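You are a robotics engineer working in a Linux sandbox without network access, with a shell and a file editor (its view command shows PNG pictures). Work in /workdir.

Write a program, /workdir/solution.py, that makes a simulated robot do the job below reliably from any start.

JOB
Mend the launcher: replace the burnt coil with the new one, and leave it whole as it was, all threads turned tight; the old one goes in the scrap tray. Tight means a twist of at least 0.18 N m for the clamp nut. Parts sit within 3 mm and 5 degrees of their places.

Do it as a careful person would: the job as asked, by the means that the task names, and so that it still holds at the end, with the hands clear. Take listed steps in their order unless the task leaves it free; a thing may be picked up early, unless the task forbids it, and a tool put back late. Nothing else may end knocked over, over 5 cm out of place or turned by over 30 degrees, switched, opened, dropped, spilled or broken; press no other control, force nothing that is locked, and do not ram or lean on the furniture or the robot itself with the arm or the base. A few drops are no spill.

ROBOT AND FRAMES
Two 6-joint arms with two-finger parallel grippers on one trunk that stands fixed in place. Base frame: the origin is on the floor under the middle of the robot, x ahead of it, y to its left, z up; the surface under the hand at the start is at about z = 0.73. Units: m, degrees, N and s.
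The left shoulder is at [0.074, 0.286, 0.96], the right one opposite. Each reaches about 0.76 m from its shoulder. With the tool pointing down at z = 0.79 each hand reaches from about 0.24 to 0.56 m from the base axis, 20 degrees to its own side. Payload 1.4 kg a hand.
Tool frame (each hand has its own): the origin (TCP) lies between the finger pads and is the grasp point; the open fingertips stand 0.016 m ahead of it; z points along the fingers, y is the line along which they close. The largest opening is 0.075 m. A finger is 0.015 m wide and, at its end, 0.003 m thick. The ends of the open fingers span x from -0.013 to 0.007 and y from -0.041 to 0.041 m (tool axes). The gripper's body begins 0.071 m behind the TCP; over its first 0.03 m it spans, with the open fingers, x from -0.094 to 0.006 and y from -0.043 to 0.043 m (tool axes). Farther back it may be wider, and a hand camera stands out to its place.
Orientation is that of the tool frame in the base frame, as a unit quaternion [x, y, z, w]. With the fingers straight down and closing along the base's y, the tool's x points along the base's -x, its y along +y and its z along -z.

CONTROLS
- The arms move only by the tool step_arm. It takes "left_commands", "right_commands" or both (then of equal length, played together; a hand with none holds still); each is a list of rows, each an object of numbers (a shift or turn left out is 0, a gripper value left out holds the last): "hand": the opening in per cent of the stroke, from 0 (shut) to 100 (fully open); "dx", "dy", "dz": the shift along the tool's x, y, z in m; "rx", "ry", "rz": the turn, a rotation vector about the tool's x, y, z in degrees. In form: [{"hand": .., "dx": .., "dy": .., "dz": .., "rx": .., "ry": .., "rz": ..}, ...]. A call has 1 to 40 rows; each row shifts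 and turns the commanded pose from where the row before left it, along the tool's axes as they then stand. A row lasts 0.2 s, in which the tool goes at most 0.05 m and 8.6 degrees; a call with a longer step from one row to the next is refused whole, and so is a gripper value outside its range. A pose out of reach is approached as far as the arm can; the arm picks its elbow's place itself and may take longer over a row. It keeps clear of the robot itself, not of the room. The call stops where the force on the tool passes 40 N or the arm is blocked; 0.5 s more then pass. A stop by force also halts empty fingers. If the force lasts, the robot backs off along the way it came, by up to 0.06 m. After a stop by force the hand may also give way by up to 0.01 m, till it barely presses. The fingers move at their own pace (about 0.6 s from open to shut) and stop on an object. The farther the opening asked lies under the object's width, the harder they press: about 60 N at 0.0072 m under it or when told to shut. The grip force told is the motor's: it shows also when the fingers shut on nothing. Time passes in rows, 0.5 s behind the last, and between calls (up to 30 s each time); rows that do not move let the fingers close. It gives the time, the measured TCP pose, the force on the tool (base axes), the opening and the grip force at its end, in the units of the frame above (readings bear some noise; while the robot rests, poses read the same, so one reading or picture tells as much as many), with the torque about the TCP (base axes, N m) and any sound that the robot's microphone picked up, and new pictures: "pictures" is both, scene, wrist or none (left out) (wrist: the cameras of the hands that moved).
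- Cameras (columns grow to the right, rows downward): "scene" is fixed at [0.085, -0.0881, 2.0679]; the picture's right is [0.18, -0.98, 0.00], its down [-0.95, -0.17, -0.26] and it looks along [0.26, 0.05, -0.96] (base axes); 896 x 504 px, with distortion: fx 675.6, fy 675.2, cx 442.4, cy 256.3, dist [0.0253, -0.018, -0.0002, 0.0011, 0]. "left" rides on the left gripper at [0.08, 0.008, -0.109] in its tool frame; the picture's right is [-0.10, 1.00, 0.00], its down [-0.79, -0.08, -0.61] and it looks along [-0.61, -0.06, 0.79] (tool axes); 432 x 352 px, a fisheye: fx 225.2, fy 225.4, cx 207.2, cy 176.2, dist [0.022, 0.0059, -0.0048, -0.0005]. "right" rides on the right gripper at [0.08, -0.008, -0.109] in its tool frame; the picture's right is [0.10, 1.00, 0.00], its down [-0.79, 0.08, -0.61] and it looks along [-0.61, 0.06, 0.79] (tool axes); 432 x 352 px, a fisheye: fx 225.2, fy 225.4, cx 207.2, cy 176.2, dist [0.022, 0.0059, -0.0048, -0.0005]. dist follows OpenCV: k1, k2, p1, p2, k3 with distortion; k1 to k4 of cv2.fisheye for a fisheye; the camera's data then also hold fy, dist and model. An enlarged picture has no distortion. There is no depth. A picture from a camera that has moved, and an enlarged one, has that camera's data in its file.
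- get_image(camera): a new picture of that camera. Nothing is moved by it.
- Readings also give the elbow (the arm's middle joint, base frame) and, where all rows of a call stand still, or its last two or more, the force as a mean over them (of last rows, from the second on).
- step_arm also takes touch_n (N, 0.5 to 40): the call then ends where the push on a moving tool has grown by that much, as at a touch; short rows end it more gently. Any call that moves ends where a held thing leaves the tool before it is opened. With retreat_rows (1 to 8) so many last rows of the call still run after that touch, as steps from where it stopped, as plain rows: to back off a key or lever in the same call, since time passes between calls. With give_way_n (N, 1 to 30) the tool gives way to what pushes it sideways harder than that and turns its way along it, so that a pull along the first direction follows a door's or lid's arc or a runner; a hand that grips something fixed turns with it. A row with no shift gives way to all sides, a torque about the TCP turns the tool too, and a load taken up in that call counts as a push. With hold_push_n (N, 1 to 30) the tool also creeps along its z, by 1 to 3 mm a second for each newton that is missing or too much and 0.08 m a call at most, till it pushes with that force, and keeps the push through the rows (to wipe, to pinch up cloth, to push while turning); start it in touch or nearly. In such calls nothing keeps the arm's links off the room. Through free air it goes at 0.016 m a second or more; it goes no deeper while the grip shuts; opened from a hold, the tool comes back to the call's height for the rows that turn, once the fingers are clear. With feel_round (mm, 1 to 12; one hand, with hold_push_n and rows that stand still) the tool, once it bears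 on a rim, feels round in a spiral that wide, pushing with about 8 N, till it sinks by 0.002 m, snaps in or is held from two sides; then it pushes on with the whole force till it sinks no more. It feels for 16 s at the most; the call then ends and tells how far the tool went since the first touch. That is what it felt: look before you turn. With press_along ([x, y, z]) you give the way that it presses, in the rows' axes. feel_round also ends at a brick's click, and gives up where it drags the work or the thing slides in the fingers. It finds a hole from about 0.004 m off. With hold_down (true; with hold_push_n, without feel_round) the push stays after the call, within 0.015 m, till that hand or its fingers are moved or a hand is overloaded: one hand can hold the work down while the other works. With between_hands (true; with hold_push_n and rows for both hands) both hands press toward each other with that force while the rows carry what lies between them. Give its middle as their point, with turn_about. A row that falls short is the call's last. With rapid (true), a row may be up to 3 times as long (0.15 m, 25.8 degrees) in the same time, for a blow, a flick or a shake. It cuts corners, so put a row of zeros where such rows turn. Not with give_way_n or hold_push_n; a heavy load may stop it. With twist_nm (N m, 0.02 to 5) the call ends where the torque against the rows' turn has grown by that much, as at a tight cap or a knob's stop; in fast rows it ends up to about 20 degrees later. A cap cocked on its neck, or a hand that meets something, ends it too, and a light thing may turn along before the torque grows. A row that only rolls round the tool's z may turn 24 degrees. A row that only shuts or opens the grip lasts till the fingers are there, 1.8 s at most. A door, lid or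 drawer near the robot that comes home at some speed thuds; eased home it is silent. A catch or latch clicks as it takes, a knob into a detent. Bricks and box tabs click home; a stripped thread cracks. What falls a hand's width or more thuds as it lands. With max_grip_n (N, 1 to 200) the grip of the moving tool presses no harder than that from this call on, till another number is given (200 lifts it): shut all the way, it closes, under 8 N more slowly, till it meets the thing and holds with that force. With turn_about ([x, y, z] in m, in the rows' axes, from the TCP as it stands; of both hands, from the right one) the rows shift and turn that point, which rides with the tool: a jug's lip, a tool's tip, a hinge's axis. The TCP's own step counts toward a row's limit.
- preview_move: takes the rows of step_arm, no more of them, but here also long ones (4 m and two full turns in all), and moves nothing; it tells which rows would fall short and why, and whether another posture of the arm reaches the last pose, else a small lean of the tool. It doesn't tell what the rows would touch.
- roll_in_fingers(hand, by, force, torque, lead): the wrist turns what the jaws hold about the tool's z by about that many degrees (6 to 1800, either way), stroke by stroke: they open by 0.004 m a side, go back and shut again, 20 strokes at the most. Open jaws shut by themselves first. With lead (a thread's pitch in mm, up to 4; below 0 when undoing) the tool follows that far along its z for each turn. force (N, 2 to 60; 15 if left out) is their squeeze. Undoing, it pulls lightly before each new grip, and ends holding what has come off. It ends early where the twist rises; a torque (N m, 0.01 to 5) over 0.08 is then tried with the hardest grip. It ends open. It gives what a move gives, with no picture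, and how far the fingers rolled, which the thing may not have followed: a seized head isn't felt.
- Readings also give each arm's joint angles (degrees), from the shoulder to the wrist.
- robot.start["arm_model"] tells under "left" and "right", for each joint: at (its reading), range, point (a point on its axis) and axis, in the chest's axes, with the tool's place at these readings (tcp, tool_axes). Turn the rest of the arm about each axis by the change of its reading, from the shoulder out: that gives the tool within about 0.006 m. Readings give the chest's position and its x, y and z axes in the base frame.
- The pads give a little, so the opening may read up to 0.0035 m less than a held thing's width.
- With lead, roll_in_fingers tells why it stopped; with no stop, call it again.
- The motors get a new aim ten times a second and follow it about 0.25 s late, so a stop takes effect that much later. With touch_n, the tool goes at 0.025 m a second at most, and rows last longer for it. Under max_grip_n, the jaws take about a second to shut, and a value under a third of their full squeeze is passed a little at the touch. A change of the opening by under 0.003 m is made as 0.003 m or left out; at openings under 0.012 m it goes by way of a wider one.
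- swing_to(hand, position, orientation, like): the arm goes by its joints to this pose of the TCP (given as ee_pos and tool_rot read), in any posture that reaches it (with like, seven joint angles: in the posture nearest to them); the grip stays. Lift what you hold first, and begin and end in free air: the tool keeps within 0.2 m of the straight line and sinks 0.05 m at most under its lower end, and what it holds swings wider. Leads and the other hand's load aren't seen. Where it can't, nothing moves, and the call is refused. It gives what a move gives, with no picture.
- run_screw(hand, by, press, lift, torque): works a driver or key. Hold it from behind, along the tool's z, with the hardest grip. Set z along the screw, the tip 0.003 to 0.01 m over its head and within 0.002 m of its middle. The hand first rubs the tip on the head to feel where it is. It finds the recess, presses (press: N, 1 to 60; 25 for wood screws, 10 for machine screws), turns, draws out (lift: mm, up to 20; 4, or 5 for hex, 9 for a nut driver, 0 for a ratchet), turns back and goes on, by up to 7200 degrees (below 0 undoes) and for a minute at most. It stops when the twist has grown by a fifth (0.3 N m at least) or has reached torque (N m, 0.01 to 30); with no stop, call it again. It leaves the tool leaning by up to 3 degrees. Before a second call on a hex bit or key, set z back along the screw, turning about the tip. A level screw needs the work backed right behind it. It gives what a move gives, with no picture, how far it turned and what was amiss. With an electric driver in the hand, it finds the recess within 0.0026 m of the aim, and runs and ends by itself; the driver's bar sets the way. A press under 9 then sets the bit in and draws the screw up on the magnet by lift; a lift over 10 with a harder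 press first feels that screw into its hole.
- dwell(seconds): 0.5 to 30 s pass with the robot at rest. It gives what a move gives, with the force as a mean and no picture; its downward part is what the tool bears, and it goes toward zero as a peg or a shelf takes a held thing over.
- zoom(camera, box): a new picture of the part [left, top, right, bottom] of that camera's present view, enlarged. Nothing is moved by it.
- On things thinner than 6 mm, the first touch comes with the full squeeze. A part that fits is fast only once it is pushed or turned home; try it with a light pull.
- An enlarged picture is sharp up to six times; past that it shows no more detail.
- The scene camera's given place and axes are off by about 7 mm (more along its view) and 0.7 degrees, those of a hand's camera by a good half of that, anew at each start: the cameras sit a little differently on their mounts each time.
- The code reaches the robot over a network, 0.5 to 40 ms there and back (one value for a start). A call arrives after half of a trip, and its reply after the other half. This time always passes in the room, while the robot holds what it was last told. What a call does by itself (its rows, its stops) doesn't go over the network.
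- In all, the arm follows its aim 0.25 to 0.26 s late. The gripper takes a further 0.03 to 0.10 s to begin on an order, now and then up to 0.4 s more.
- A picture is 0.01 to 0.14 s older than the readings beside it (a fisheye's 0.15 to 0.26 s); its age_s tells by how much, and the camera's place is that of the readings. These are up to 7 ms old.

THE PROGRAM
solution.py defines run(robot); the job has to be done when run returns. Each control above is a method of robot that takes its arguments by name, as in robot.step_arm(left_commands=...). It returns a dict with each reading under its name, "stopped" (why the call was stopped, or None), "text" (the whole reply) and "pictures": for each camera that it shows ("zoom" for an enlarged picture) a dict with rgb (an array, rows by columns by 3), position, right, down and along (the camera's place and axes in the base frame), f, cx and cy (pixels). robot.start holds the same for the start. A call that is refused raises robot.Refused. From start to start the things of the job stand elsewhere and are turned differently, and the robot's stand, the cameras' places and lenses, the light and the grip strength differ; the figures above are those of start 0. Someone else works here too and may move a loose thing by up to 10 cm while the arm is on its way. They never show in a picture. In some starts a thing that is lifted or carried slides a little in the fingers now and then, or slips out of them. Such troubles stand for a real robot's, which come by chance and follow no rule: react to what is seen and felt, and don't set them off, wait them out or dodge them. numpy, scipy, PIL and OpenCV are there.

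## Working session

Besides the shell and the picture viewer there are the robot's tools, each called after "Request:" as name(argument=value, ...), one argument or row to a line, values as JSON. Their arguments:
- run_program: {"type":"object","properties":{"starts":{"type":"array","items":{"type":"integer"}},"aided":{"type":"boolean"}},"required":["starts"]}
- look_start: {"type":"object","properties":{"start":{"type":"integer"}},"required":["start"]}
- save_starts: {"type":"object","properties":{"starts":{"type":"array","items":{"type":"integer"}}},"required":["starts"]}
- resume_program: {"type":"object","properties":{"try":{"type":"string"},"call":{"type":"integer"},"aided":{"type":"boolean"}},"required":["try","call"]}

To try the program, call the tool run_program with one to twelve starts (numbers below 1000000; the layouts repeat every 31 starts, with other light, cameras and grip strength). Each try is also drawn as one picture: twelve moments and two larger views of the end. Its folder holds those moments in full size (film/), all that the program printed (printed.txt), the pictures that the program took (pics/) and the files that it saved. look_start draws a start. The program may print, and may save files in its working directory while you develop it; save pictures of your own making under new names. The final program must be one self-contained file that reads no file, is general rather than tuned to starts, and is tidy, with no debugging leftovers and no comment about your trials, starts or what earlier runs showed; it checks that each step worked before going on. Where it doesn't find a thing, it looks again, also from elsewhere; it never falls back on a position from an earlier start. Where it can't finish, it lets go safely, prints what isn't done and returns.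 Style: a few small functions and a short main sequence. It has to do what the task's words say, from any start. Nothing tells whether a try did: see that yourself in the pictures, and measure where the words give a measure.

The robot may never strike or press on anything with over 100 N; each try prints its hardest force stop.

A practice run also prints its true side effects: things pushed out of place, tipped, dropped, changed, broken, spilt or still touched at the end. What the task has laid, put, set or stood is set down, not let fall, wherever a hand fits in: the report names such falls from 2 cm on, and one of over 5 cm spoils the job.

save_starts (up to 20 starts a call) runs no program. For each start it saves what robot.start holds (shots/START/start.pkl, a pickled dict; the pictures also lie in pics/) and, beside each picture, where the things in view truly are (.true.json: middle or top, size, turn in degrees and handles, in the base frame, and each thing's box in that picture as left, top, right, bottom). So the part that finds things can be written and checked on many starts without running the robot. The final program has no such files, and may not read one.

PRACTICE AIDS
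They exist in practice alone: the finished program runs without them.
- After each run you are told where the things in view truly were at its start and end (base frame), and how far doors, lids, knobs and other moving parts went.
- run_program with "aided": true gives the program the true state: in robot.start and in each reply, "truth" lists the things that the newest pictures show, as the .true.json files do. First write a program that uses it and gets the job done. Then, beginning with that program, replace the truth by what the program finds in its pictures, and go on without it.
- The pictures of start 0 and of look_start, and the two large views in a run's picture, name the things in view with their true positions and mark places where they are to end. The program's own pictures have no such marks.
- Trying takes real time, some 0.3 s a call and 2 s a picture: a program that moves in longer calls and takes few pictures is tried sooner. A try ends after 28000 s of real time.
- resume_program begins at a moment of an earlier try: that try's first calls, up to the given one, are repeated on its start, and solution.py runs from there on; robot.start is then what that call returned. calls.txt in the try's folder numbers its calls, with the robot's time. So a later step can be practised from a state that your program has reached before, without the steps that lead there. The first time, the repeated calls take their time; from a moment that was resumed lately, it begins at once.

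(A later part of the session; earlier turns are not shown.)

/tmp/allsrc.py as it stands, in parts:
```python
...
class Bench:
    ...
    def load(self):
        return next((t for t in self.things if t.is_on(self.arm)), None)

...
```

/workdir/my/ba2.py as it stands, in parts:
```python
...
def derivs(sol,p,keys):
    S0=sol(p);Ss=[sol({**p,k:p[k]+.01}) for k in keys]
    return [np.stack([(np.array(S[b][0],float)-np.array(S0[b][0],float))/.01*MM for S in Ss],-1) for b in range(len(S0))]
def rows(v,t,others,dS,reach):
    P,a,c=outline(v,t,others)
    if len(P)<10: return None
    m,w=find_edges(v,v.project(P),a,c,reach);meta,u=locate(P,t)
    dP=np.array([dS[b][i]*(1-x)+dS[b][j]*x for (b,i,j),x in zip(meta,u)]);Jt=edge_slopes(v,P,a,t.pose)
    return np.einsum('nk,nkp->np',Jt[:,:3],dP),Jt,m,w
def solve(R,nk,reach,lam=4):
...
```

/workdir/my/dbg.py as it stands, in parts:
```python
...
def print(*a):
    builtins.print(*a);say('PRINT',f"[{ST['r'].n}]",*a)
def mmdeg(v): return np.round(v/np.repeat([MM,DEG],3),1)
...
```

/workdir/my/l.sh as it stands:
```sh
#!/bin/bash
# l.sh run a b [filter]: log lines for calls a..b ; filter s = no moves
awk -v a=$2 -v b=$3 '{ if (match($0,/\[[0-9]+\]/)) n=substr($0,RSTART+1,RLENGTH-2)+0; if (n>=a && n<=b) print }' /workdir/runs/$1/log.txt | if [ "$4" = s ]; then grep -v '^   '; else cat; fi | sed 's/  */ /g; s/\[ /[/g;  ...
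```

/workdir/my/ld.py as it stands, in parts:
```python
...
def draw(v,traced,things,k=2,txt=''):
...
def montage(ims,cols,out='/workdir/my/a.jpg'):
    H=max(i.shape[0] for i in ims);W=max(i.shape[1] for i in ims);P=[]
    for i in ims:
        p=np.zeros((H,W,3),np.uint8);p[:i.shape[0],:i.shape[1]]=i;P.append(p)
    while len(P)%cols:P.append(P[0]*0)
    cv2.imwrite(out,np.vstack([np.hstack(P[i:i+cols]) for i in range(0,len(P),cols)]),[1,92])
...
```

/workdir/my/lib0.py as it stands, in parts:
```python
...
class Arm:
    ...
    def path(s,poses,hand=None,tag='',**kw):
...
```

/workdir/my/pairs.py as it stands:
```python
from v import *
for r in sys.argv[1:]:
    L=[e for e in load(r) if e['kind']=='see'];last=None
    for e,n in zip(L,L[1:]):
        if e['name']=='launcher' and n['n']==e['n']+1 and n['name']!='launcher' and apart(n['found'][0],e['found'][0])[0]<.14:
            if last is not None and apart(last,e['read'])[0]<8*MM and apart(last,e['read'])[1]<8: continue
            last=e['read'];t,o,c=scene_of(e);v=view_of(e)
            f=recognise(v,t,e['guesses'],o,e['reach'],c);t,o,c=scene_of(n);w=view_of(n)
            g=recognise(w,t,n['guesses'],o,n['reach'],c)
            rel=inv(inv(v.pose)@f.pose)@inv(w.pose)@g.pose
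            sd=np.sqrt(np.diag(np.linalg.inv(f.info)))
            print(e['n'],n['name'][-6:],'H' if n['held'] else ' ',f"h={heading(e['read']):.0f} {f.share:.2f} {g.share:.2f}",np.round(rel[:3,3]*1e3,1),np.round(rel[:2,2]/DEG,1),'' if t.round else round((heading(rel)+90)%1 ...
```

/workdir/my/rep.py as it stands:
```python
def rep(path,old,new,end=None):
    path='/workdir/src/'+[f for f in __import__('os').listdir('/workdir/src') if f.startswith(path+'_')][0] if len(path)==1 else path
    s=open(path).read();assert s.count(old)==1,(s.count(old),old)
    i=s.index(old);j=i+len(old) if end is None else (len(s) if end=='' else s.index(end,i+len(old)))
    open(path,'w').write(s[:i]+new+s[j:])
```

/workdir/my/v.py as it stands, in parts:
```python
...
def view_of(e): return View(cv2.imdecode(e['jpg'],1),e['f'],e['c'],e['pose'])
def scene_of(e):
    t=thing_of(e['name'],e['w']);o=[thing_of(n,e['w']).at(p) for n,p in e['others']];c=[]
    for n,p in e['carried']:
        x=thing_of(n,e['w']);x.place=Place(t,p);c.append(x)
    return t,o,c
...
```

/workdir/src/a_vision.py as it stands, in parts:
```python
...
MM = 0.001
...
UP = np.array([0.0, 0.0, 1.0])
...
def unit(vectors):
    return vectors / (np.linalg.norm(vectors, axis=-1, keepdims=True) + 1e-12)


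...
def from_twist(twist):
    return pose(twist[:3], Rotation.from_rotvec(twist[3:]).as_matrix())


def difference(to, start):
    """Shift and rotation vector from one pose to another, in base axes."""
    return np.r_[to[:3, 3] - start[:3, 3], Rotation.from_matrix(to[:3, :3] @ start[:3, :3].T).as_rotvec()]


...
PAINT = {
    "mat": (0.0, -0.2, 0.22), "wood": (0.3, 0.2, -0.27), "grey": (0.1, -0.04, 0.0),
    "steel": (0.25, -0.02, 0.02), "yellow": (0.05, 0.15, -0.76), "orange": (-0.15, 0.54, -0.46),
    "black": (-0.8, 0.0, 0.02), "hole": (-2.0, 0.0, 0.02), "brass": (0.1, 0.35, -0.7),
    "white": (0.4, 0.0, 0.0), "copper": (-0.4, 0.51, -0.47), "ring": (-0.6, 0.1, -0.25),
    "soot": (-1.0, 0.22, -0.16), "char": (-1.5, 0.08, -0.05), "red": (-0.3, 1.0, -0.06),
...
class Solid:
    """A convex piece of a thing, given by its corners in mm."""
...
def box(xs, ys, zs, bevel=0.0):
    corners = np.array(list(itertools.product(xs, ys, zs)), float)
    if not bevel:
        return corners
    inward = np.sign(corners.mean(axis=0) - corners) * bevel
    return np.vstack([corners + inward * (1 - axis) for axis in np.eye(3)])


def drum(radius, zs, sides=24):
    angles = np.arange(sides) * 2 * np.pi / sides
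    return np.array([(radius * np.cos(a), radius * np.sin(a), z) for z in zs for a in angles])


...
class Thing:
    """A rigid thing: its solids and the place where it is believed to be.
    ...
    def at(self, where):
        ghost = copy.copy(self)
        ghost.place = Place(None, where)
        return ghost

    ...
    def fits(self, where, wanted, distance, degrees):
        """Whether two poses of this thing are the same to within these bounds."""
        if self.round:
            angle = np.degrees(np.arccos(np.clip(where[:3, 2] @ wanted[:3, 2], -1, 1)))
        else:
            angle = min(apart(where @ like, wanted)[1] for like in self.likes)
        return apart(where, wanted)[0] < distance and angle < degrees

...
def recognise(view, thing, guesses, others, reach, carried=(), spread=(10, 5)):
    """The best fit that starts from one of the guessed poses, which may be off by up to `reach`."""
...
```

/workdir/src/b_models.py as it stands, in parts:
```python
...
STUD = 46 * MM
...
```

```bash
cd /workdir/my && python3 - <<'E'
from rep import rep
rep('b','    solids = [Solid(box((-62.2','''    solids = [Solid(box((-62.05, 62.05), (-110, 110), (6.2, 6.3)), "steel"),
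              Solid(box((-62, 62), (-109.9, 109.9), (0, 6.2)), "black", traced=False)]
    rail = (15.1, 6.3), (15.1, 33.3), (7.9, 33.3), (4.5, 26.6), (4.5, 6.3)
    post = drum(7.05, (6.3, 56.3), sides=6)[:, [1, 0, 2]]
    stud = np.vstack([drum(3.05, (56.3, 70.5), sides=12), drum(2.1, [72], sides=12)])
    for s in (-1, 1):
        ys = (26 * s, 108.1 * s)
        solids += [Solid([(t * x, y, z) for y in ys for x, z in rail], "yellow") for t in (-1, 1)]
        solids += [Solid(box((-4.5, 4.5), ys, (6.3, 26.6)), "yellow"),
                   Solid(box((-26.4, 26.4), (23.6 * s, 26 * s), (6.3, 19.7)), "yellow"),
                   Solid(box((24.1 * s, 26.4 * s), (-26, 26), (6.3, 19.7)), "yellow")]
        solids += [Solid(corners + (s * STUD / MM, 0, 0), "steel") for corners in (post, stud)]
''','    return Thing("launcher"')
E
python3 pairs.py 012_start2 | head -9; cd ..; W=170 my/l.sh 012_start0 256 316 s; W=150 my/l.sh 012_start0 376 392
```

```text
22 mp nut   h=16 0.96 0.90 [-46.4  -0.1  72.5] [0.1 0.2]  [0.3 0.2 0.3 0.2 0.3 0.1]
26 mp nut   h=16 0.95 0.91 [-46.4  -0.   72.4] [0.1 0.1]  [0.3 0.2 0.3 0.2 0.3 0.1]
32 mp nut   h=-78 0.93 0.90 [-45.5   0.4  71.4] [-0.1  0.2]  [0.5 0.2 0.7 0.4 0.3 0.2]
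103 mp nut   h=16 0.88 0.77 [45.7 -0.1 72.1] [0.  0.2]  [0.1 0.1 0.2 0.2 0.2 0.1]
107 mp nut   h=16 0.85 0.88 [45.9 -0.1 72. ] [-0.1  0.1]  [0.2 0.2 0.3 0.2 0.3 0.1]
114 mp nut   h=-82 0.87 0.89 [46.3  0.3 72. ] [ 0.  -0.2]  [0.2 0.1 0.4 0.3 0.2 0.1]
203 bridge   h=0 0.95 0.80 [-0.2  0.9 70.2] [0.5 0. ] 0.0 [0.1 0.1 0.2 0.1 0.2 0.1]
209 bridge   h=1 0.95 0.72 [-0.1  1.  70.1] [ 0.  -0.1] 0.1 [0.2 0.2 0.2 0.1 0.2 0.1]
245 t coil   h=1 0.93 0.77 [ 0.7  0.3 34. ] [ 0.3 -0.1] 0.1 [0.1 0.1 0.2 0.1 0.2 0.1]
 see[256] new coil 0.88 g=1 d=[9.6 3.7 -1.9 0.1 0.3 -0.2] at [366. 177.5 30.1] h=162 tilt=0.9 f=368 0.1s [([0.36, 0.171, 0.755], 72.0, 0)]
plan[256] new coil 
 -> left hold 0 [339. 0. 23.] h=-0 tilt=0.0 0.3s
 see[261] hand 0.84 g=1 d=[-0.6 3.3 -3. -0.3 -0.1 -0.4] at [368.6 170.7 254.4] h=-0 tilt=169.7 f=531 0.0s 
 see[262] launcher 0.92 g=1 d=[1.9 -15.4 4.9 -1.8 -0.3 0.1] at [463.6 -182.5 4.9] h=0 tilt=1.8 f=418 0.1s [([0.46, -0.17, 0.768], -90.0, 0)]
approach[262] new coil 
 see[266] new coil 0.89 g=1 d=[-5.6 -2.9 -1.8 -0.6 -0.2 -0.3] at [360.3 174.6 28.3] h=162 tilt=0.3 f=693 0.1s [([0.36, 0.171, 0.755], 72.0, 0)]
 see[269] new coil 0.86 g=1 d=[-0.5 -0.3 -0.5 -0.1 0.1 0.] at [359.8 174.3 27.8] h=162 tilt=0.4 f=652 0.1s [([0.36, 0.171, 0.755], 72.0, 0)]
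grasp[271] new coil 
bring[273] [339. 0. 23.] h=-0 tilt=0.0
PRINT [274] Trying again: the left arm was stopped: stopped in row 4 (left hand): the held thing left the tool; the commanded pose is now the measured one.
back_off[274]
 see[278] new coil 0.19 g=1 d=[13.5 7.9 12.7 0.2 2.9 1.4] at [365.8 137. 89.5] h=168 tilt=3.9 f=592 0.1s [([0.34, 0.157, 0.754], 63.0, 3)]
 wide[279] f=169
 see[280] new coil 0.79 g=18 d=[-0.7 -7.9 4.5 1.1 4.2 153.4] at [340.6 160.9 27.5] h=153 tilt=3.2 f=575 0.3s [([0.34, 0.157, 0.754], 63.0, 3)]
plan[280] new coil 
 -> left hold 0 [339. 0. 23.] h=-0 tilt=0.0 0.3s
approach[280] new coil 
 see[284] new coil 0.76 g=1 d=[0.5 -0.1 -0.4 0.2 -0. 0.1] at [341.1 160.8 27.2] h=154 tilt=3.0 f=683 0.1s [([0.34, 0.157, 0.754], 63.0, 3)]
 see[288] new coil 0.74 g=1 d=[-0. 0.3 -0.2 -0.1 -0.2 0.1] at [341.1 161. 26.9] h=154 tilt=3.0 f=656 0.1s [([0.34, 0.157, 0.754], 63.0, 3)]
grasp[290] new coil 
bring[292] [339. 0. 23.] h=-0 tilt=0.0
 wide[295] f=169
 see[296] new coil 0.76 g=5 d=[-0.5 0.6 -0.2 -0.1 0.2 -0.1] at [334.7 2.4 51.8] h=179 tilt=0.7 f=657 0.2s [([0.335, 0.001, 0.777], 89.0, 1)]
release[299] [339. 0. 23.] h=-0 tilt=0.0
 see[303] new coil 0.87 g=1 d=[-1.5 0. 7.7 -0.4 0.3 -0.3] at [337.5 0. 30.7] h=-0 tilt=0.5 f=600 0.1s [([0.338, -0.001, 0.755], 90.0, 0)]
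plan[303] new coil 
 -> right hold 0 [461.7 -167.1 33.] h=0 tilt=0.0 0.0s
approach[304] new coil 
 see[308] new coil 0.92 g=1 d=[6.1 4. -4.5 1.4 -0.3 -0.1] at [343.7 4. 26.2] h=-0 tilt=1.0 f=677 0.1s [([0.338, -0.001, 0.755], 90.0, 0)]
 see[312] new coil 0.89 g=1 d=[0.1 -0.3 0.2 -0. 0. -0.] at [343.8 3.7 26.3] h=-0 tilt=1.0 f=640 0.1s [([0.338, -0.001, 0.755], 90.0, 0)]
grasp[314] new coil 
bring[316] [461.7 -167.1 33.] h=0 tilt=0.0
 see[377] launcher 0.96 g=1 d=[1.3 -1.3 -0.1 0. -0.5 -0.2] at [463.1 -168.4 -0.1] h=-0 tilt=0.5 f=242 0.2s [([0.46, -0.17, 0.768], -90.0, 0)]
 see[378] clamp bridge 0.61 g=5 d=[0.6 -0.7 0.6 -0. -0.3 -0.2] at [460.4 -165.5 118.] h=0 tilt=0.6 f=428 0.2s [([0.458, -0.168, 0.85], -90.0, 0)]
 [379] r t=489 n=3 p=[455.5 -166.5 109.4] h=0 lag=[-2.4 0.7 2.3 -0. -0.2 0.1] f=[-0.1 0.7 1.3] m=[-0.04 0.06 -0.01] w=45.1 g=35.8 
 [380] r t=490 n=1 p=[456.1 -167. 106.] h=0 lag=[-3.6 0.6 1.4 0.2 0. 0.] f=[-1.8 -1.3 0.3] m=[-0.02 0.01 -0.06] w=45.1 g=35.6 
 [381] r t=490 n=1 p=[459.8 -166.4 106.2] h=0 lag=[-1.4 1.3 1.6 0.4 -0. -0.1] f=[-2.8 -0.5 -0.2] m=[0.02 0. -0.05] w=45.1 g=36.2 
 [382] r t=491 n=1 p=[459. -166.4 105.7] h=0 lag=[-0.8 1.8 1.2 0.4 0.1 -0.1] f=[0.8 -0.1 0.7] m=[0.03 0.01 -0.03] w=45.1 g=35.6 
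 [383] r t=492 n=1 p=[457.6 -167.7 104.8] h=0 lag=[-1.5 1.1 -0. 0.4 0.4 -0.2] f=[2.1 0.3 -0.7] m=[0.01 -0.05 0.02] w=45.1 g=35.6 
 [384] r t=492 n=1 p=[456.7 -167.3 105.6] h=1 lag=[-2.7 1.1 -0.2 0.2 0.5 0.1] f=[4.3 -0.2 -1.7] m=[0. 0.03 -0.02] w=45.1 g=35.5 
 [385] r t=493 n=1 p=[456.5 -167.5 105.6] h=1 lag=[-3.8 0.8 -0.5 0.1 0.7 0.3] f=[0.9 1.1 -1.5] m=[0.03 0.04 0.02] w=45.1 g=35.0 
 [386] r t=494 n=1 p=[458.2 -167.2 106.1] h=0 lag=[-3.1 0.9 -0.4 0.1 0.4 0.3] f=[2. 0.7 -0.7] m=[0. 0.03 0.02] w=45.1 g=35.3 
 see[388] launcher 0.94 g=1 d=[0.2 0.9 0.4 0.1 -0.5 0.2] at [461.9 -166.2 0.4] h=0 tilt=0.5 f=219 0.2s [([0.46, -0.17, 0.768], -90.0, 0)]
 see[389] clamp bridge 0.62 g=5 d=[-0.9 0.1 -7.1 -0.1 9.9 -0.4] at [461.3 -167.9 87.8] h=-0 tilt=9.7 f=432 0.2s [([0.46, -0.171, 0.826], -90.0, 0)]
 [390] r t=497 n=2 p=[453.1 -165.6 106.5] h=1 lag=[-2.9 1.5 0.3 0.5 0.6 -0.1] f=[4. 1.7 -1.9] m=[-0.01 0.04 -0.02] w=45.1 g=35.1 
 [391] r t=498 n=1 p=[454.4 -166.6 105.9] h=1 lag=[-3.5 1.8 0.6 0.8 0.5 -0.1] f=[1.2 0.4 -1.2] m=[-0.01 0.08 0.02] w=45.1 g=35.3 
 [392] r t=498 n=1 p=[455.4 -167.4 106.2] h=1 lag=[-3.6 1.5 1.3 0.5 0.3 -0.] f=[-1.9 -1.3 1.1] m=[0.01 0.02 0.06] w=45.1 g=35.2 
```

```bash
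cd /workdir/my && cat > ba_b.py <<'E'
from ba2 import *
PAINT['rust']=(-0.9,0.6,-0.5)
p=dict(z0=-13,bx=57.8,by=10.9,bz=-7.1,kx=7.7,ky=22.8,kz=12.7,k0=-12.8,hr=3.9)
def sol(p):
    g=type('P',(),p)
    S=[(box((-g.kx,g.kx),(-g.ky,g.ky),(g.k0,g.kz)),'orange',True)]
    for s in (-1,1):
        S+=[(box((g.kx*s,g.bx*s),(-g.by,g.by),(g.z0,g.bz)),'orange',True),(drum(g.hr,(g.z0-.02,g.bz+.02),16)+(46*s,0,0),'rust',True)]
    return S
groups=[]
for r in ('012_start0','012_start2'):
    L=[e for e in load(r) if e['kind']=='see']
    for i,e in enumerate(L):
        if e['name']=='clamp bridge' and e['found'][1]>.55:
            t,o,c=scene_of(e);P=e['found'][0]
            if P[2,2]<.997: P=e['guesses'][0]
            if P[2,2]>.997: groups.append([[view_of(e)],P,o,c,r[-1]+':'+str(e['n'])])
        elif e['name']=='clamp nut' and 'clamp bridge' in dict(e['others']) and e['n']<130 and not e['held']:
            t,o,c=scene_of(e);groups.append([[view_of(e)],dict(e['others'])['clamp bridge'],[x for x in o if x.name!='clamp bridge']+[t.at(e['found'][0])],[],r[-1]+':'+str(e['n'])])
print(len(groups))
keys=[k for k in p if k not in('z0',)]
for it in range(9):
    T=Thing('b',[Solid(*s) for s in sol(p)]);dS=derivs(sol,p,keys);R=[];reach=[12,8,5,4,3,3,2.5,2,2][it]
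    for g in groups:
        vs,P,o,c,_=g;rr=[rows(v,T.at(P),o,dS,reach) for v in vs]
        R.append([np.concatenate(x) for x in zip(*[r for r in rr if r])])
    dp,ds=solve(R,len(keys),reach,lam=4 if it>1 else 1e9)
    for g,d in zip(groups,ds): g[1]=g[1]@from_twist(d)
    for k,x in zip(keys,dp): p[k]=round(float(p[k]+x),2)
    print(round(np.mean([np.mean((abs(r[2])<1)&(r[3]>.1)) for r in R]),3),p if it>6 else '')
T=Thing('b',[Solid(*s) for s in sol(p)]);ims=[]
for vs,P,o,c,n in groups:
    if n in('0:389','0:434','0:208','2:365','2:351','2:115'):
        t=T.at(P);ims+=[draw(v,[t],[t]+o,1.4,n) for v in vs]
montage(ims,3)
E
python3 ba_b.py
```

```text
57
0.441 
0.646 
0.675 
0.716 
0.737 
0.788 
0.792 
0.795 {'z0': -13, 'bx': 57.7, 'by': 10.91, 'bz': -6.83, 'kx': 7.42, 'ky': 22.93, 'kz': 13.49, 'k0': -11.99, 'hr': 3.98}
0.793 {'z0': -13, 'bx': 57.71, 'by': 10.91, 'bz': -6.84, 'kx': 7.43, 'ky': 22.93, 'kz': 13.47, 'k0': -12.0, 'hr': 3.97}
```

View /workdir/my/a.jpg

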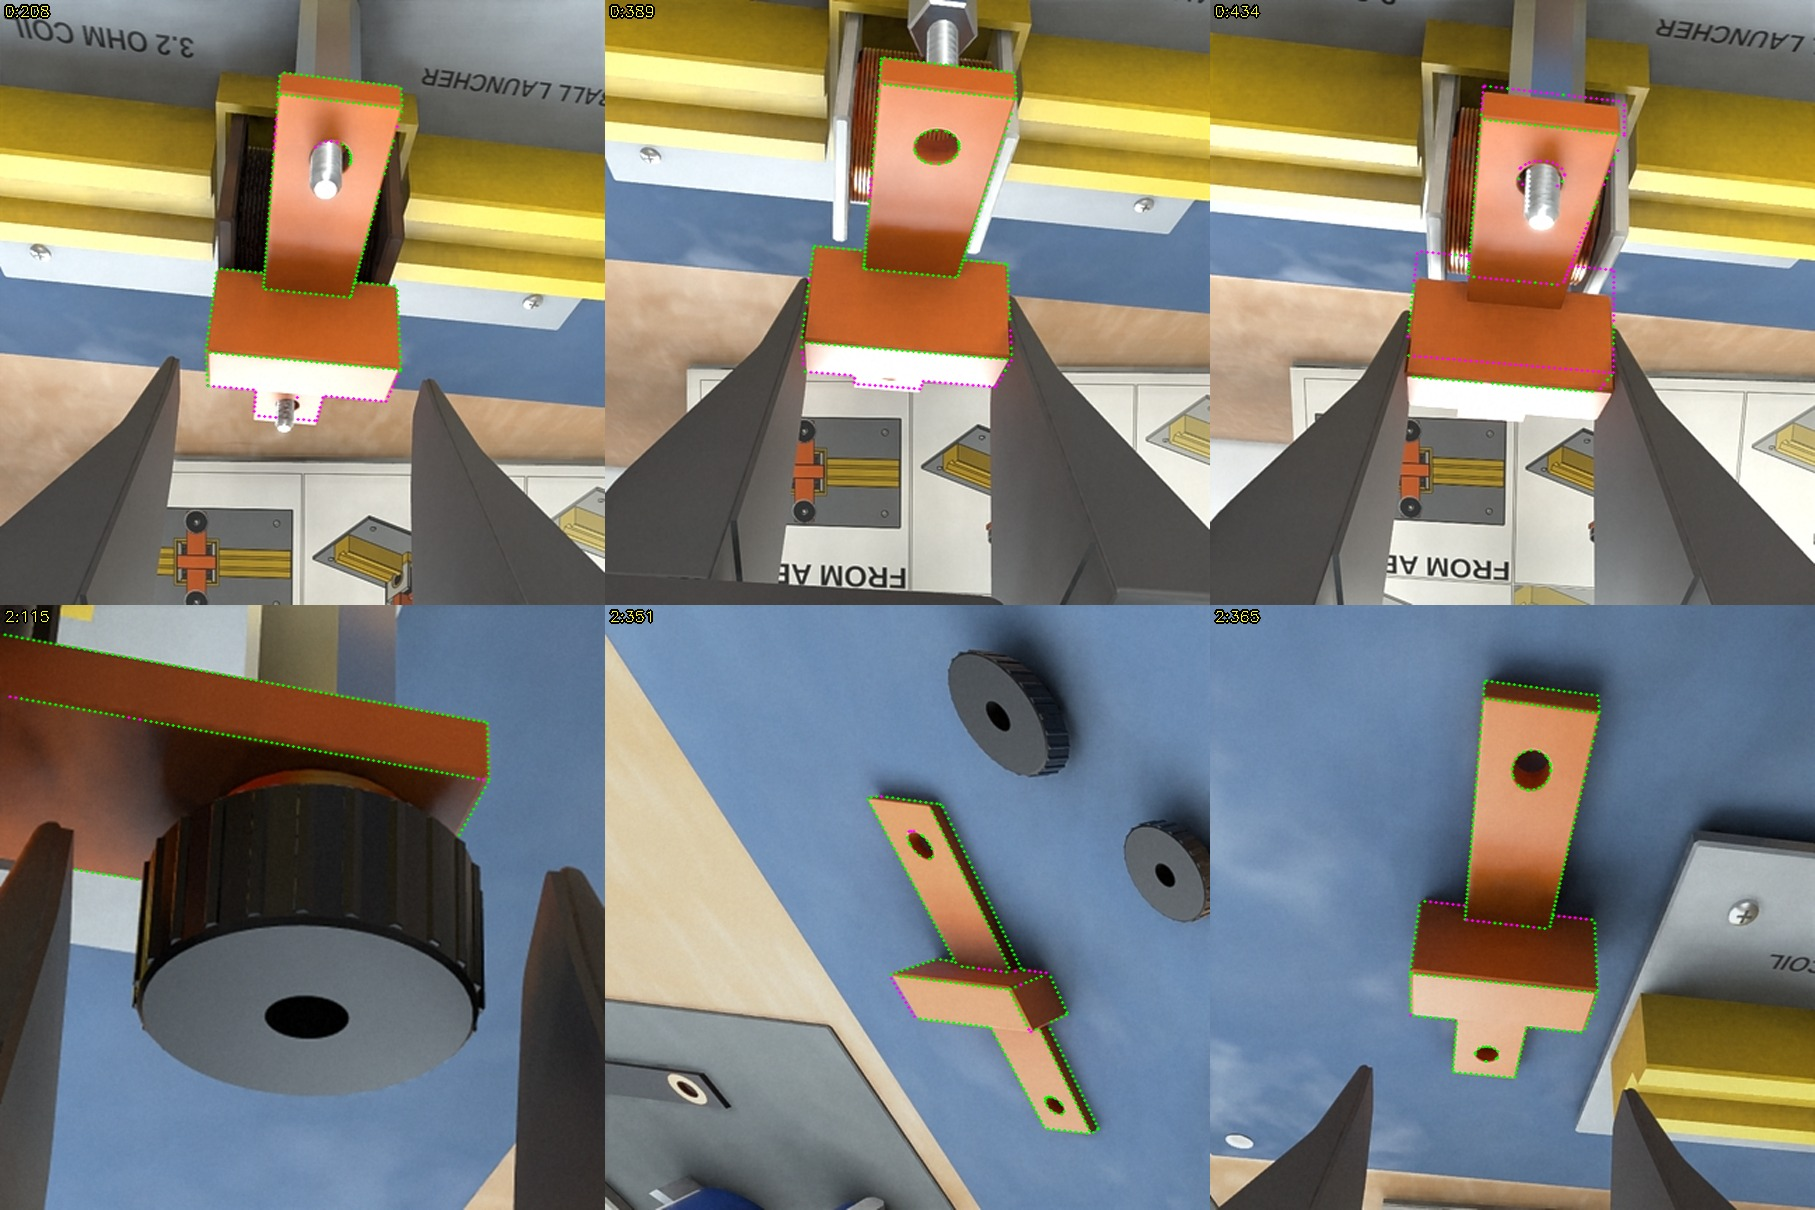

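```bash
cd /workdir/my && python3 - <<'E'
from rep import rep
rep('b','    solids = [Solid(box((-58, 58)','''    solids = [Solid(box((-7.45, 7.45), (-22.9, 22.9), (-12.2, 13.3)), "orange")]
    for s in (-1, 1):
        solids += [Solid(box((7.45 * s, 57.7 * s), (-10.9, 10.9), (-13.15, -7)), "orange"),
                   Solid(drum(4, (-13.17, -6.98), sides=16) + (s * STUD / MM, 0, 0), "rust")]
''','    return Thing("clamp bridge"')
rep('a','"red": (-0.3, 1.0, -0.06),\n','"red": (-0.3, 1.0, -0.06),\n    "rust": (-0.9, 0.6, -0.5), "glare": (0.7, 0.0, 0.0),\n')
rep('a','("mat", "wood", "grey")','("mat", "wood", "grey", "grey")')
rep('a','    change = unit((sides[1] - sides[0]) * (0.5, 1, 1)) * [[1], [0.85], [0.85]]\n','''    sides[normal[1:3] @ UP > 0.9, -1] = PAINT["glare"]
    change = unit((sides[1] - sides[0]) * (0.5, 1, 1)) * [[1], [0.85], [0.85], [0.75]]
''')
E
cat > reg.py <<'E'
# replays all logged fits with the present sources; prints share stats and fits that changed
from v import *
from collections import defaultdict
from multiprocessing import Pool
def job(r):
    out=[]
    for e in load(r):
        if e['kind']!='see' or os.environ.get('ONLY',e['name'])!=e['name']: continue
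        if e['name']=='launcher' and e['n']%3 and e['found'][1]>.8: continue
        t,o,c=scene_of(e);f=recognise(view_of(e),t,e['guesses'],o,e['reach'],c,**e['k'])
        same=t.fits(f.pose,e['found'][0],1.5*MM,3) if t.likes else True
        out.append((r,e['n'],e['name'],e['held'],e['found'][1],f.share,same,mmdeg(difference(f.pose,e['found'][0])),mmdeg(difference(f.pose,e['guesses'][0]))))
    return out
S=defaultdict(list)
for out in Pool(2).map(job,[os.path.basename(d) for a in sys.argv[1:] for d in sorted(glob.glob('/workdir/runs/'+a))]):
    for r,n,name,held,a,b,same,d,g in out:
        S[name,held].append((a,b))
        if (not same and max(a,b)>.45 and name!='launcher') or .3<b<.62: print(r,n,name,'H'*held,f'{a:.2f}->{b:.2f}',d,'from guess',g)
for k,v in S.items():
    v=np.array(v);g=v[v[:,1]>.5];print(k,len(v),'old',np.percentile(g[:,0],[0,10,50]),'new',np.percentile(g[:,1],[0,10,50]),'failed max',v[v[:,1]<=.5,1].max(initial=0).round(2))
E
export OMP_NUM_THREADS=1 OPENBLAS_NUM_THREADS=1; time python3 reg.py '012_*'
```

```text
012_start0 9 scrap tray  0.82->0.74 [-1.2  0.3  2.3  2.5  1.1  0.8] from guess [-6.4 -3.5  5.3  3.  -0.7 75.2]
012_start0 18 launcher  0.94->0.59 [ 0.   0.1  0.  -0.  -0.  -0. ] from guess [ 2.1  1.1  2.3  0.6 -0.4  0.3]
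012_start0 359 clamp bridge  0.88->0.69 [-0.3  0.4  1.5  0.3 -0.6  0. ] from guess [ 1.   1.5  6.3  1.  -0.1  0.5]
012_start0 389 clamp bridge H 0.62->0.77 [ 0.9 -0.1  6.7  0.2 -9.   0.4] from guess [-0.  -0.  -0.4  0.1  0.9  0. ]
012_start0 406 clamp bridge H 0.59->0.74 [-0.5 -0.1  6.7  0.2 -8.6  0.2] from guess [-0.2 -0.1  6.7  0.2 -8.6  0.4]
012_start0 412 clamp bridge H 0.60->0.75 [-1.1 -0.1  6.9  0.1 -8.  -0.1] from guess [-0.5 -0.1  6.7  0.2 -8.4  0.2]
012_start0 418 clamp bridge H 0.62->0.77 [-1.  -0.   6.9 -0.  -8.1 -0. ] from guess [-1.  -0.   6.9 -0.  -8.1 -0. ]
012_start0 434 clamp bridge H 0.67->0.71 [ 0.5 -0.   6.1 -0.  -8.7  0.1] from guess [-1.2 -0.   6.9 -0.  -7.3  0.1]
012_start0 440 clamp bridge H 0.61->0.75 [-0.9 -0.1  6.6 -0.1 -7.7 -0.4] from guess [ 0.5 -0.1  6.1  0.  -8.8 -0.1]
012_start0 454 clamp bridge H 0.64->0.78 [-0.8 -0.1  6.6 -0.  -7.8 -0. ] from guess [-0.8 -0.1  6.6 -0.1 -7.8 -0.4]
012_start0 465 clamp bridge H 0.64->0.78 [ -1.8  -0.1   5.9   0.1 -32.    0. ] from guess [-1.  -0.1  6.6 -0.  -7.4 -0. ]
012_start3 23 clamp nut  0.59->0.59 [-0.   0.  -0.   0.1 -0.  -0. ] from guess [-0.1 -0.   0.3  1.7  2.4 -0. ]
012_start3 62 clamp nut  0.84->0.51 [ 0.1 -0.1 -0.1  1.2  1.8 -0. ] from guess [ 0.4 -0.4  0.5  1.1  1.9 -0. ]
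012_start3 187 launcher  0.73->0.37 [ 15.4 -12.5  -0.1   0.1   0.2  -0. ] from guess [14.5 -1.1  0.4 -0.1 -0.5 -1.1]
012_start3 343 launcher  0.47->0.54 [-4.8  2.7 -1.1  1.  -2.2 -2.2] from guess [ 9.2 -1.2 -8.4  1.  -6.2  3.6]
('hand', False) 4 old [0.74 0.77 0.84] new [0.74 0.77 0.84] failed max 0.0
('scrap tray', False) 5 old [0.63 0.7  0.82] new [0.69 0.69 0.72] failed max 0.0
('new coil', False) 18 old [0.74 0.78 0.88] new [0.73 0.78 0.88] failed max 0.16
('launcher', False) 56 old [0.45 0.7  0.87] new [0.54 0.67 0.86] failed max 0.37
('clamp nut', False) 46 old [0.59 0.77 0.87] new [0.51 0.79 0.88] failed max 0.0
('clamp nut', True) 4 old [0.75 0.75 0.76] new [0.76 0.76 0.8 ] failed max 0.0
('clamp bridge', False) 13 old [0.65 0.72 0.92] new [0.69 0.72 0.8 ] failed max 0.11
('clamp bridge', True) 27 old [0.59 0.61 0.69] new [0.64 0.69 0.74] failed max 0.0
('burnt coil', False) 4 old [0.75 0.77 0.81] new [0.71 0.73 0.78] failed max 0.0
('burnt coil', True) 2 old [0.67 0.68 0.71] new [0.77 0.77 0.78] failed max 0.0
('new coil', True) 10 old [0.64 0.65 0.7 ] new [0.64 0.66 0.75] failed max 0.0
real	0m44.882s
user	1m0.710s
sys	0m10.553s
```

```bash
cd /workdir/my && python3 - <<'E'
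from rep import rep
rep('a','(change.any(axis=(1, 2)) | crease)','(change[:, 0].any(axis=1) | crease)')
rep('a','    score = np.where(change.any(axis=(1, 2))[:, None], match ** 2 / size, 0.5 * size)\n','''    score = np.maximum(match ** 2 / size, 0.5 * size * ~change[:, :1].any(axis=2))
''')
E
export OMP_NUM_THREADS=1 OPENBLAS_NUM_THREADS=1; sed -i '1a import os;os.environ["OMP_NUM_THREADS"]=os.environ["OPENBLAS_NUM_THREADS"]="1"' ld.py; time python3 reg.py '012_*' | grep -v 'bridge H 0.[56].->0.7'
```

```text
012_start0 389 clamp bridge H 0.62->0.86 [ 0.9 -0.1  6.7  0.2 -8.9  0.4] from guess [-0.1 -0.  -0.4  0.1  1.   0. ]
012_start0 406 clamp bridge H 0.59->0.83 [-0.5 -0.1  6.7  0.2 -8.5  0.2] from guess [-0.3 -0.1  6.7  0.2 -8.5  0.4]
012_start0 412 clamp bridge H 0.60->0.83 [-1.1 -0.1  6.9  0.1 -7.9 -0. ] from guess [-0.5 -0.1  6.7  0.2 -8.4  0.2]
012_start0 418 clamp bridge H 0.62->0.86 [-1.  -0.   6.9 -0.  -8.  -0. ] from guess [-1.  -0.   6.9 -0.  -8.  -0. ]
012_start0 434 clamp bridge H 0.67->0.80 [ 0.5 -0.   6.1  0.  -8.7  0.1] from guess [-1.2 -0.   6.9 -0.  -7.3  0.1]
012_start0 440 clamp bridge H 0.61->0.83 [-1.  -0.1  6.6 -0.1 -7.7 -0.4] from guess [ 0.5 -0.1  6.1  0.  -8.7 -0.1]
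012_start0 454 clamp bridge H 0.64->0.87 [-0.9 -0.1  6.6  0.  -7.7 -0. ] from guess [-0.8 -0.1  6.6 -0.1 -7.7 -0.3]
012_start0 465 clamp bridge H 0.64->0.87 [ -1.8  -0.1   5.9   0.1 -32.    0. ] from guess [-1.  -0.1  6.6 -0.  -7.4 -0. ]
012_start3 184 launcher  0.62->0.51 [-20.1  15.7   0.1   6.9   5.2   3.9] from guess [-22.7  16.4  15.6   7.7   4.5  56.2]
012_start3 187 launcher  0.73->0.58 [ 4.8 -3.9 -0.2  0.2  0.2 -0.1] from guess [ 3.9  7.5  0.3 -0.  -0.5 -1.2]
012_start3 289 launcher  0.45->0.45 [-1.7 -2.2 11.7 -0.9 -7.2 -6.2] from guess [ 1.9 -8.6 -8.1  1.5 -6.9  0.6]
012_start3 343 launcher  0.47->0.57 [-5.   3.5 -1.4  1.5 -2.2 -2. ] from guess [ 9.  -0.4 -8.7  1.5 -6.2  3.8]
('hand', False) 4 old [0.74 0.77 0.84] new [0.74 0.77 0.84] failed max 0.0
('scrap tray', False) 5 old [0.63 0.7  0.82] new [0.64 0.71 0.82] failed max 0.0
('new coil', False) 18 old [0.74 0.78 0.88] new [0.73 0.78 0.88] failed max 0.16
('launcher', False) 56 old [0.47 0.74 0.87] new [0.51 0.8  0.91] failed max 0.45
('clamp nut', False) 46 old [0.59 0.77 0.87] new [0.79 0.83 0.88] failed max 0.0
('clamp nut', True) 4 old [0.75 0.75 0.76] new [0.75 0.76 0.8 ] failed max 0.0
('clamp bridge', False) 13 old [0.65 0.72 0.92] new [0.77 0.81 0.87] failed max 0.12
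('clamp bridge', True) 27 old [0.59 0.61 0.69] new [0.75 0.78 0.83] failed max 0.0
('burnt coil', False) 4 old [0.75 0.77 0.81] new [0.71 0.73 0.78] failed max 0.0
('burnt coil', True) 2 old [0.67 0.68 0.71] new [0.77 0.77 0.78] failed max 0.0
('new coil', True) 10 old [0.64 0.65 0.7 ] new [0.64 0.66 0.75] failed max 0.0
real	0m39.480s
user	0m51.192s
sys	0m9.649s
```

```bash
cd /workdir/my && cat > ba_c.py <<'E'
from ba2 import *
p=dict(y1=21.9,y0=18.1,a=22.7,r=20,rr=12)
def solf(f,w):
  def sol(p):
    g=type('P',(),p)
    return [(box((-g.a,g.a),(g.y0*s,g.y1*s),(-g.a,g.a)),f,True) for s in (-1,1)]+[(drum(g.r,(-g.y0,g.y0))[:,[0,2,1]],w,True),(drum(g.rr,(-g.y1-.1,g.y1+.1))[:,[0,2,1]],'ring',True)]
  return sol
SOL={'new coil':solf('white','copper'),'burnt coil':solf('soot','char')}
groups=[]
for r in ('012_start0','012_start2'):
    for e in load(r):
        if e['kind']=='see' and 'coil' in e['name'] and e['found'][1]>.55:
            t,o,c=scene_of(e);groups.append([[view_of(e)],e['found'][0],o,e['name'],r[-1]+':'+str(e['n']),e['found'][0]])
print(len(groups))
keys=[k for k in p if k not in('y1',)]
for it in range(8):
    T={n:Thing('b',[Solid(*s) for s in sol(p)]) for n,sol in SOL.items()};dS=derivs(SOL['new coil'],p,keys);R=[];reach=[6,5,4,3,3,2.5,2,2][it]
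    for g in groups:
        vs,P,o,c=g[:4];R.append(rows(vs[0],T[c].at(P),o,dS,reach))
    dp,ds=solve(R,len(keys),reach,lam=4 if it>0 else 1e9)
    for g,d in zip(groups,ds): g[1]=g[1]@from_twist(d)
    for k,x in zip(keys,dp): p[k]=round(float(p[k]+x),2)
    print(round(np.mean([np.mean((abs(r[2])<1)&(r[3]>.1)) for r in R]),3),p if it>5 else '')
ims=[]
for vs,P,o,c,n,P0 in groups:
    if n in('2:296','2:246','2:279','2:256','0:288','0:350'):
        print(n,mmdeg(difference(P,P0)));t=T[c].at(P);ims+=[draw(v,[t],[t]+o,1.4,n) for v in vs]
montage(ims,3)
E
python3 ba_c.py
```

```text
32
0.483 
0.608 
0.754 
0.761 
0.802 
0.825 
0.828 {'y1': 21.9, 'y0': 17.86, 'a': 22.53, 'r': 20.01, 'rr': 12.12}
0.831 {'y1': 21.9, 'y0': 17.86, 'a': 22.53, 'r': 20.01, 'rr': 12.12}
0:288 [-0.3  0.3  0.2  0.4  0.6 -0. ]
0:350 [-0.8 -0.1 -0.  -0.  -0.5 -0.3]
2:246 [-0.4 -0.   0.2  0.   0.3 -0.1]
2:256 [-0.2 -0.1 -0.3  0.2 -0.4  0.1]
2:279 [-0.1  0.   0.1  0.5  0.4  0.1]
2:296 [-0.1 -0.   0.   0.  -0.2  0. ]
```

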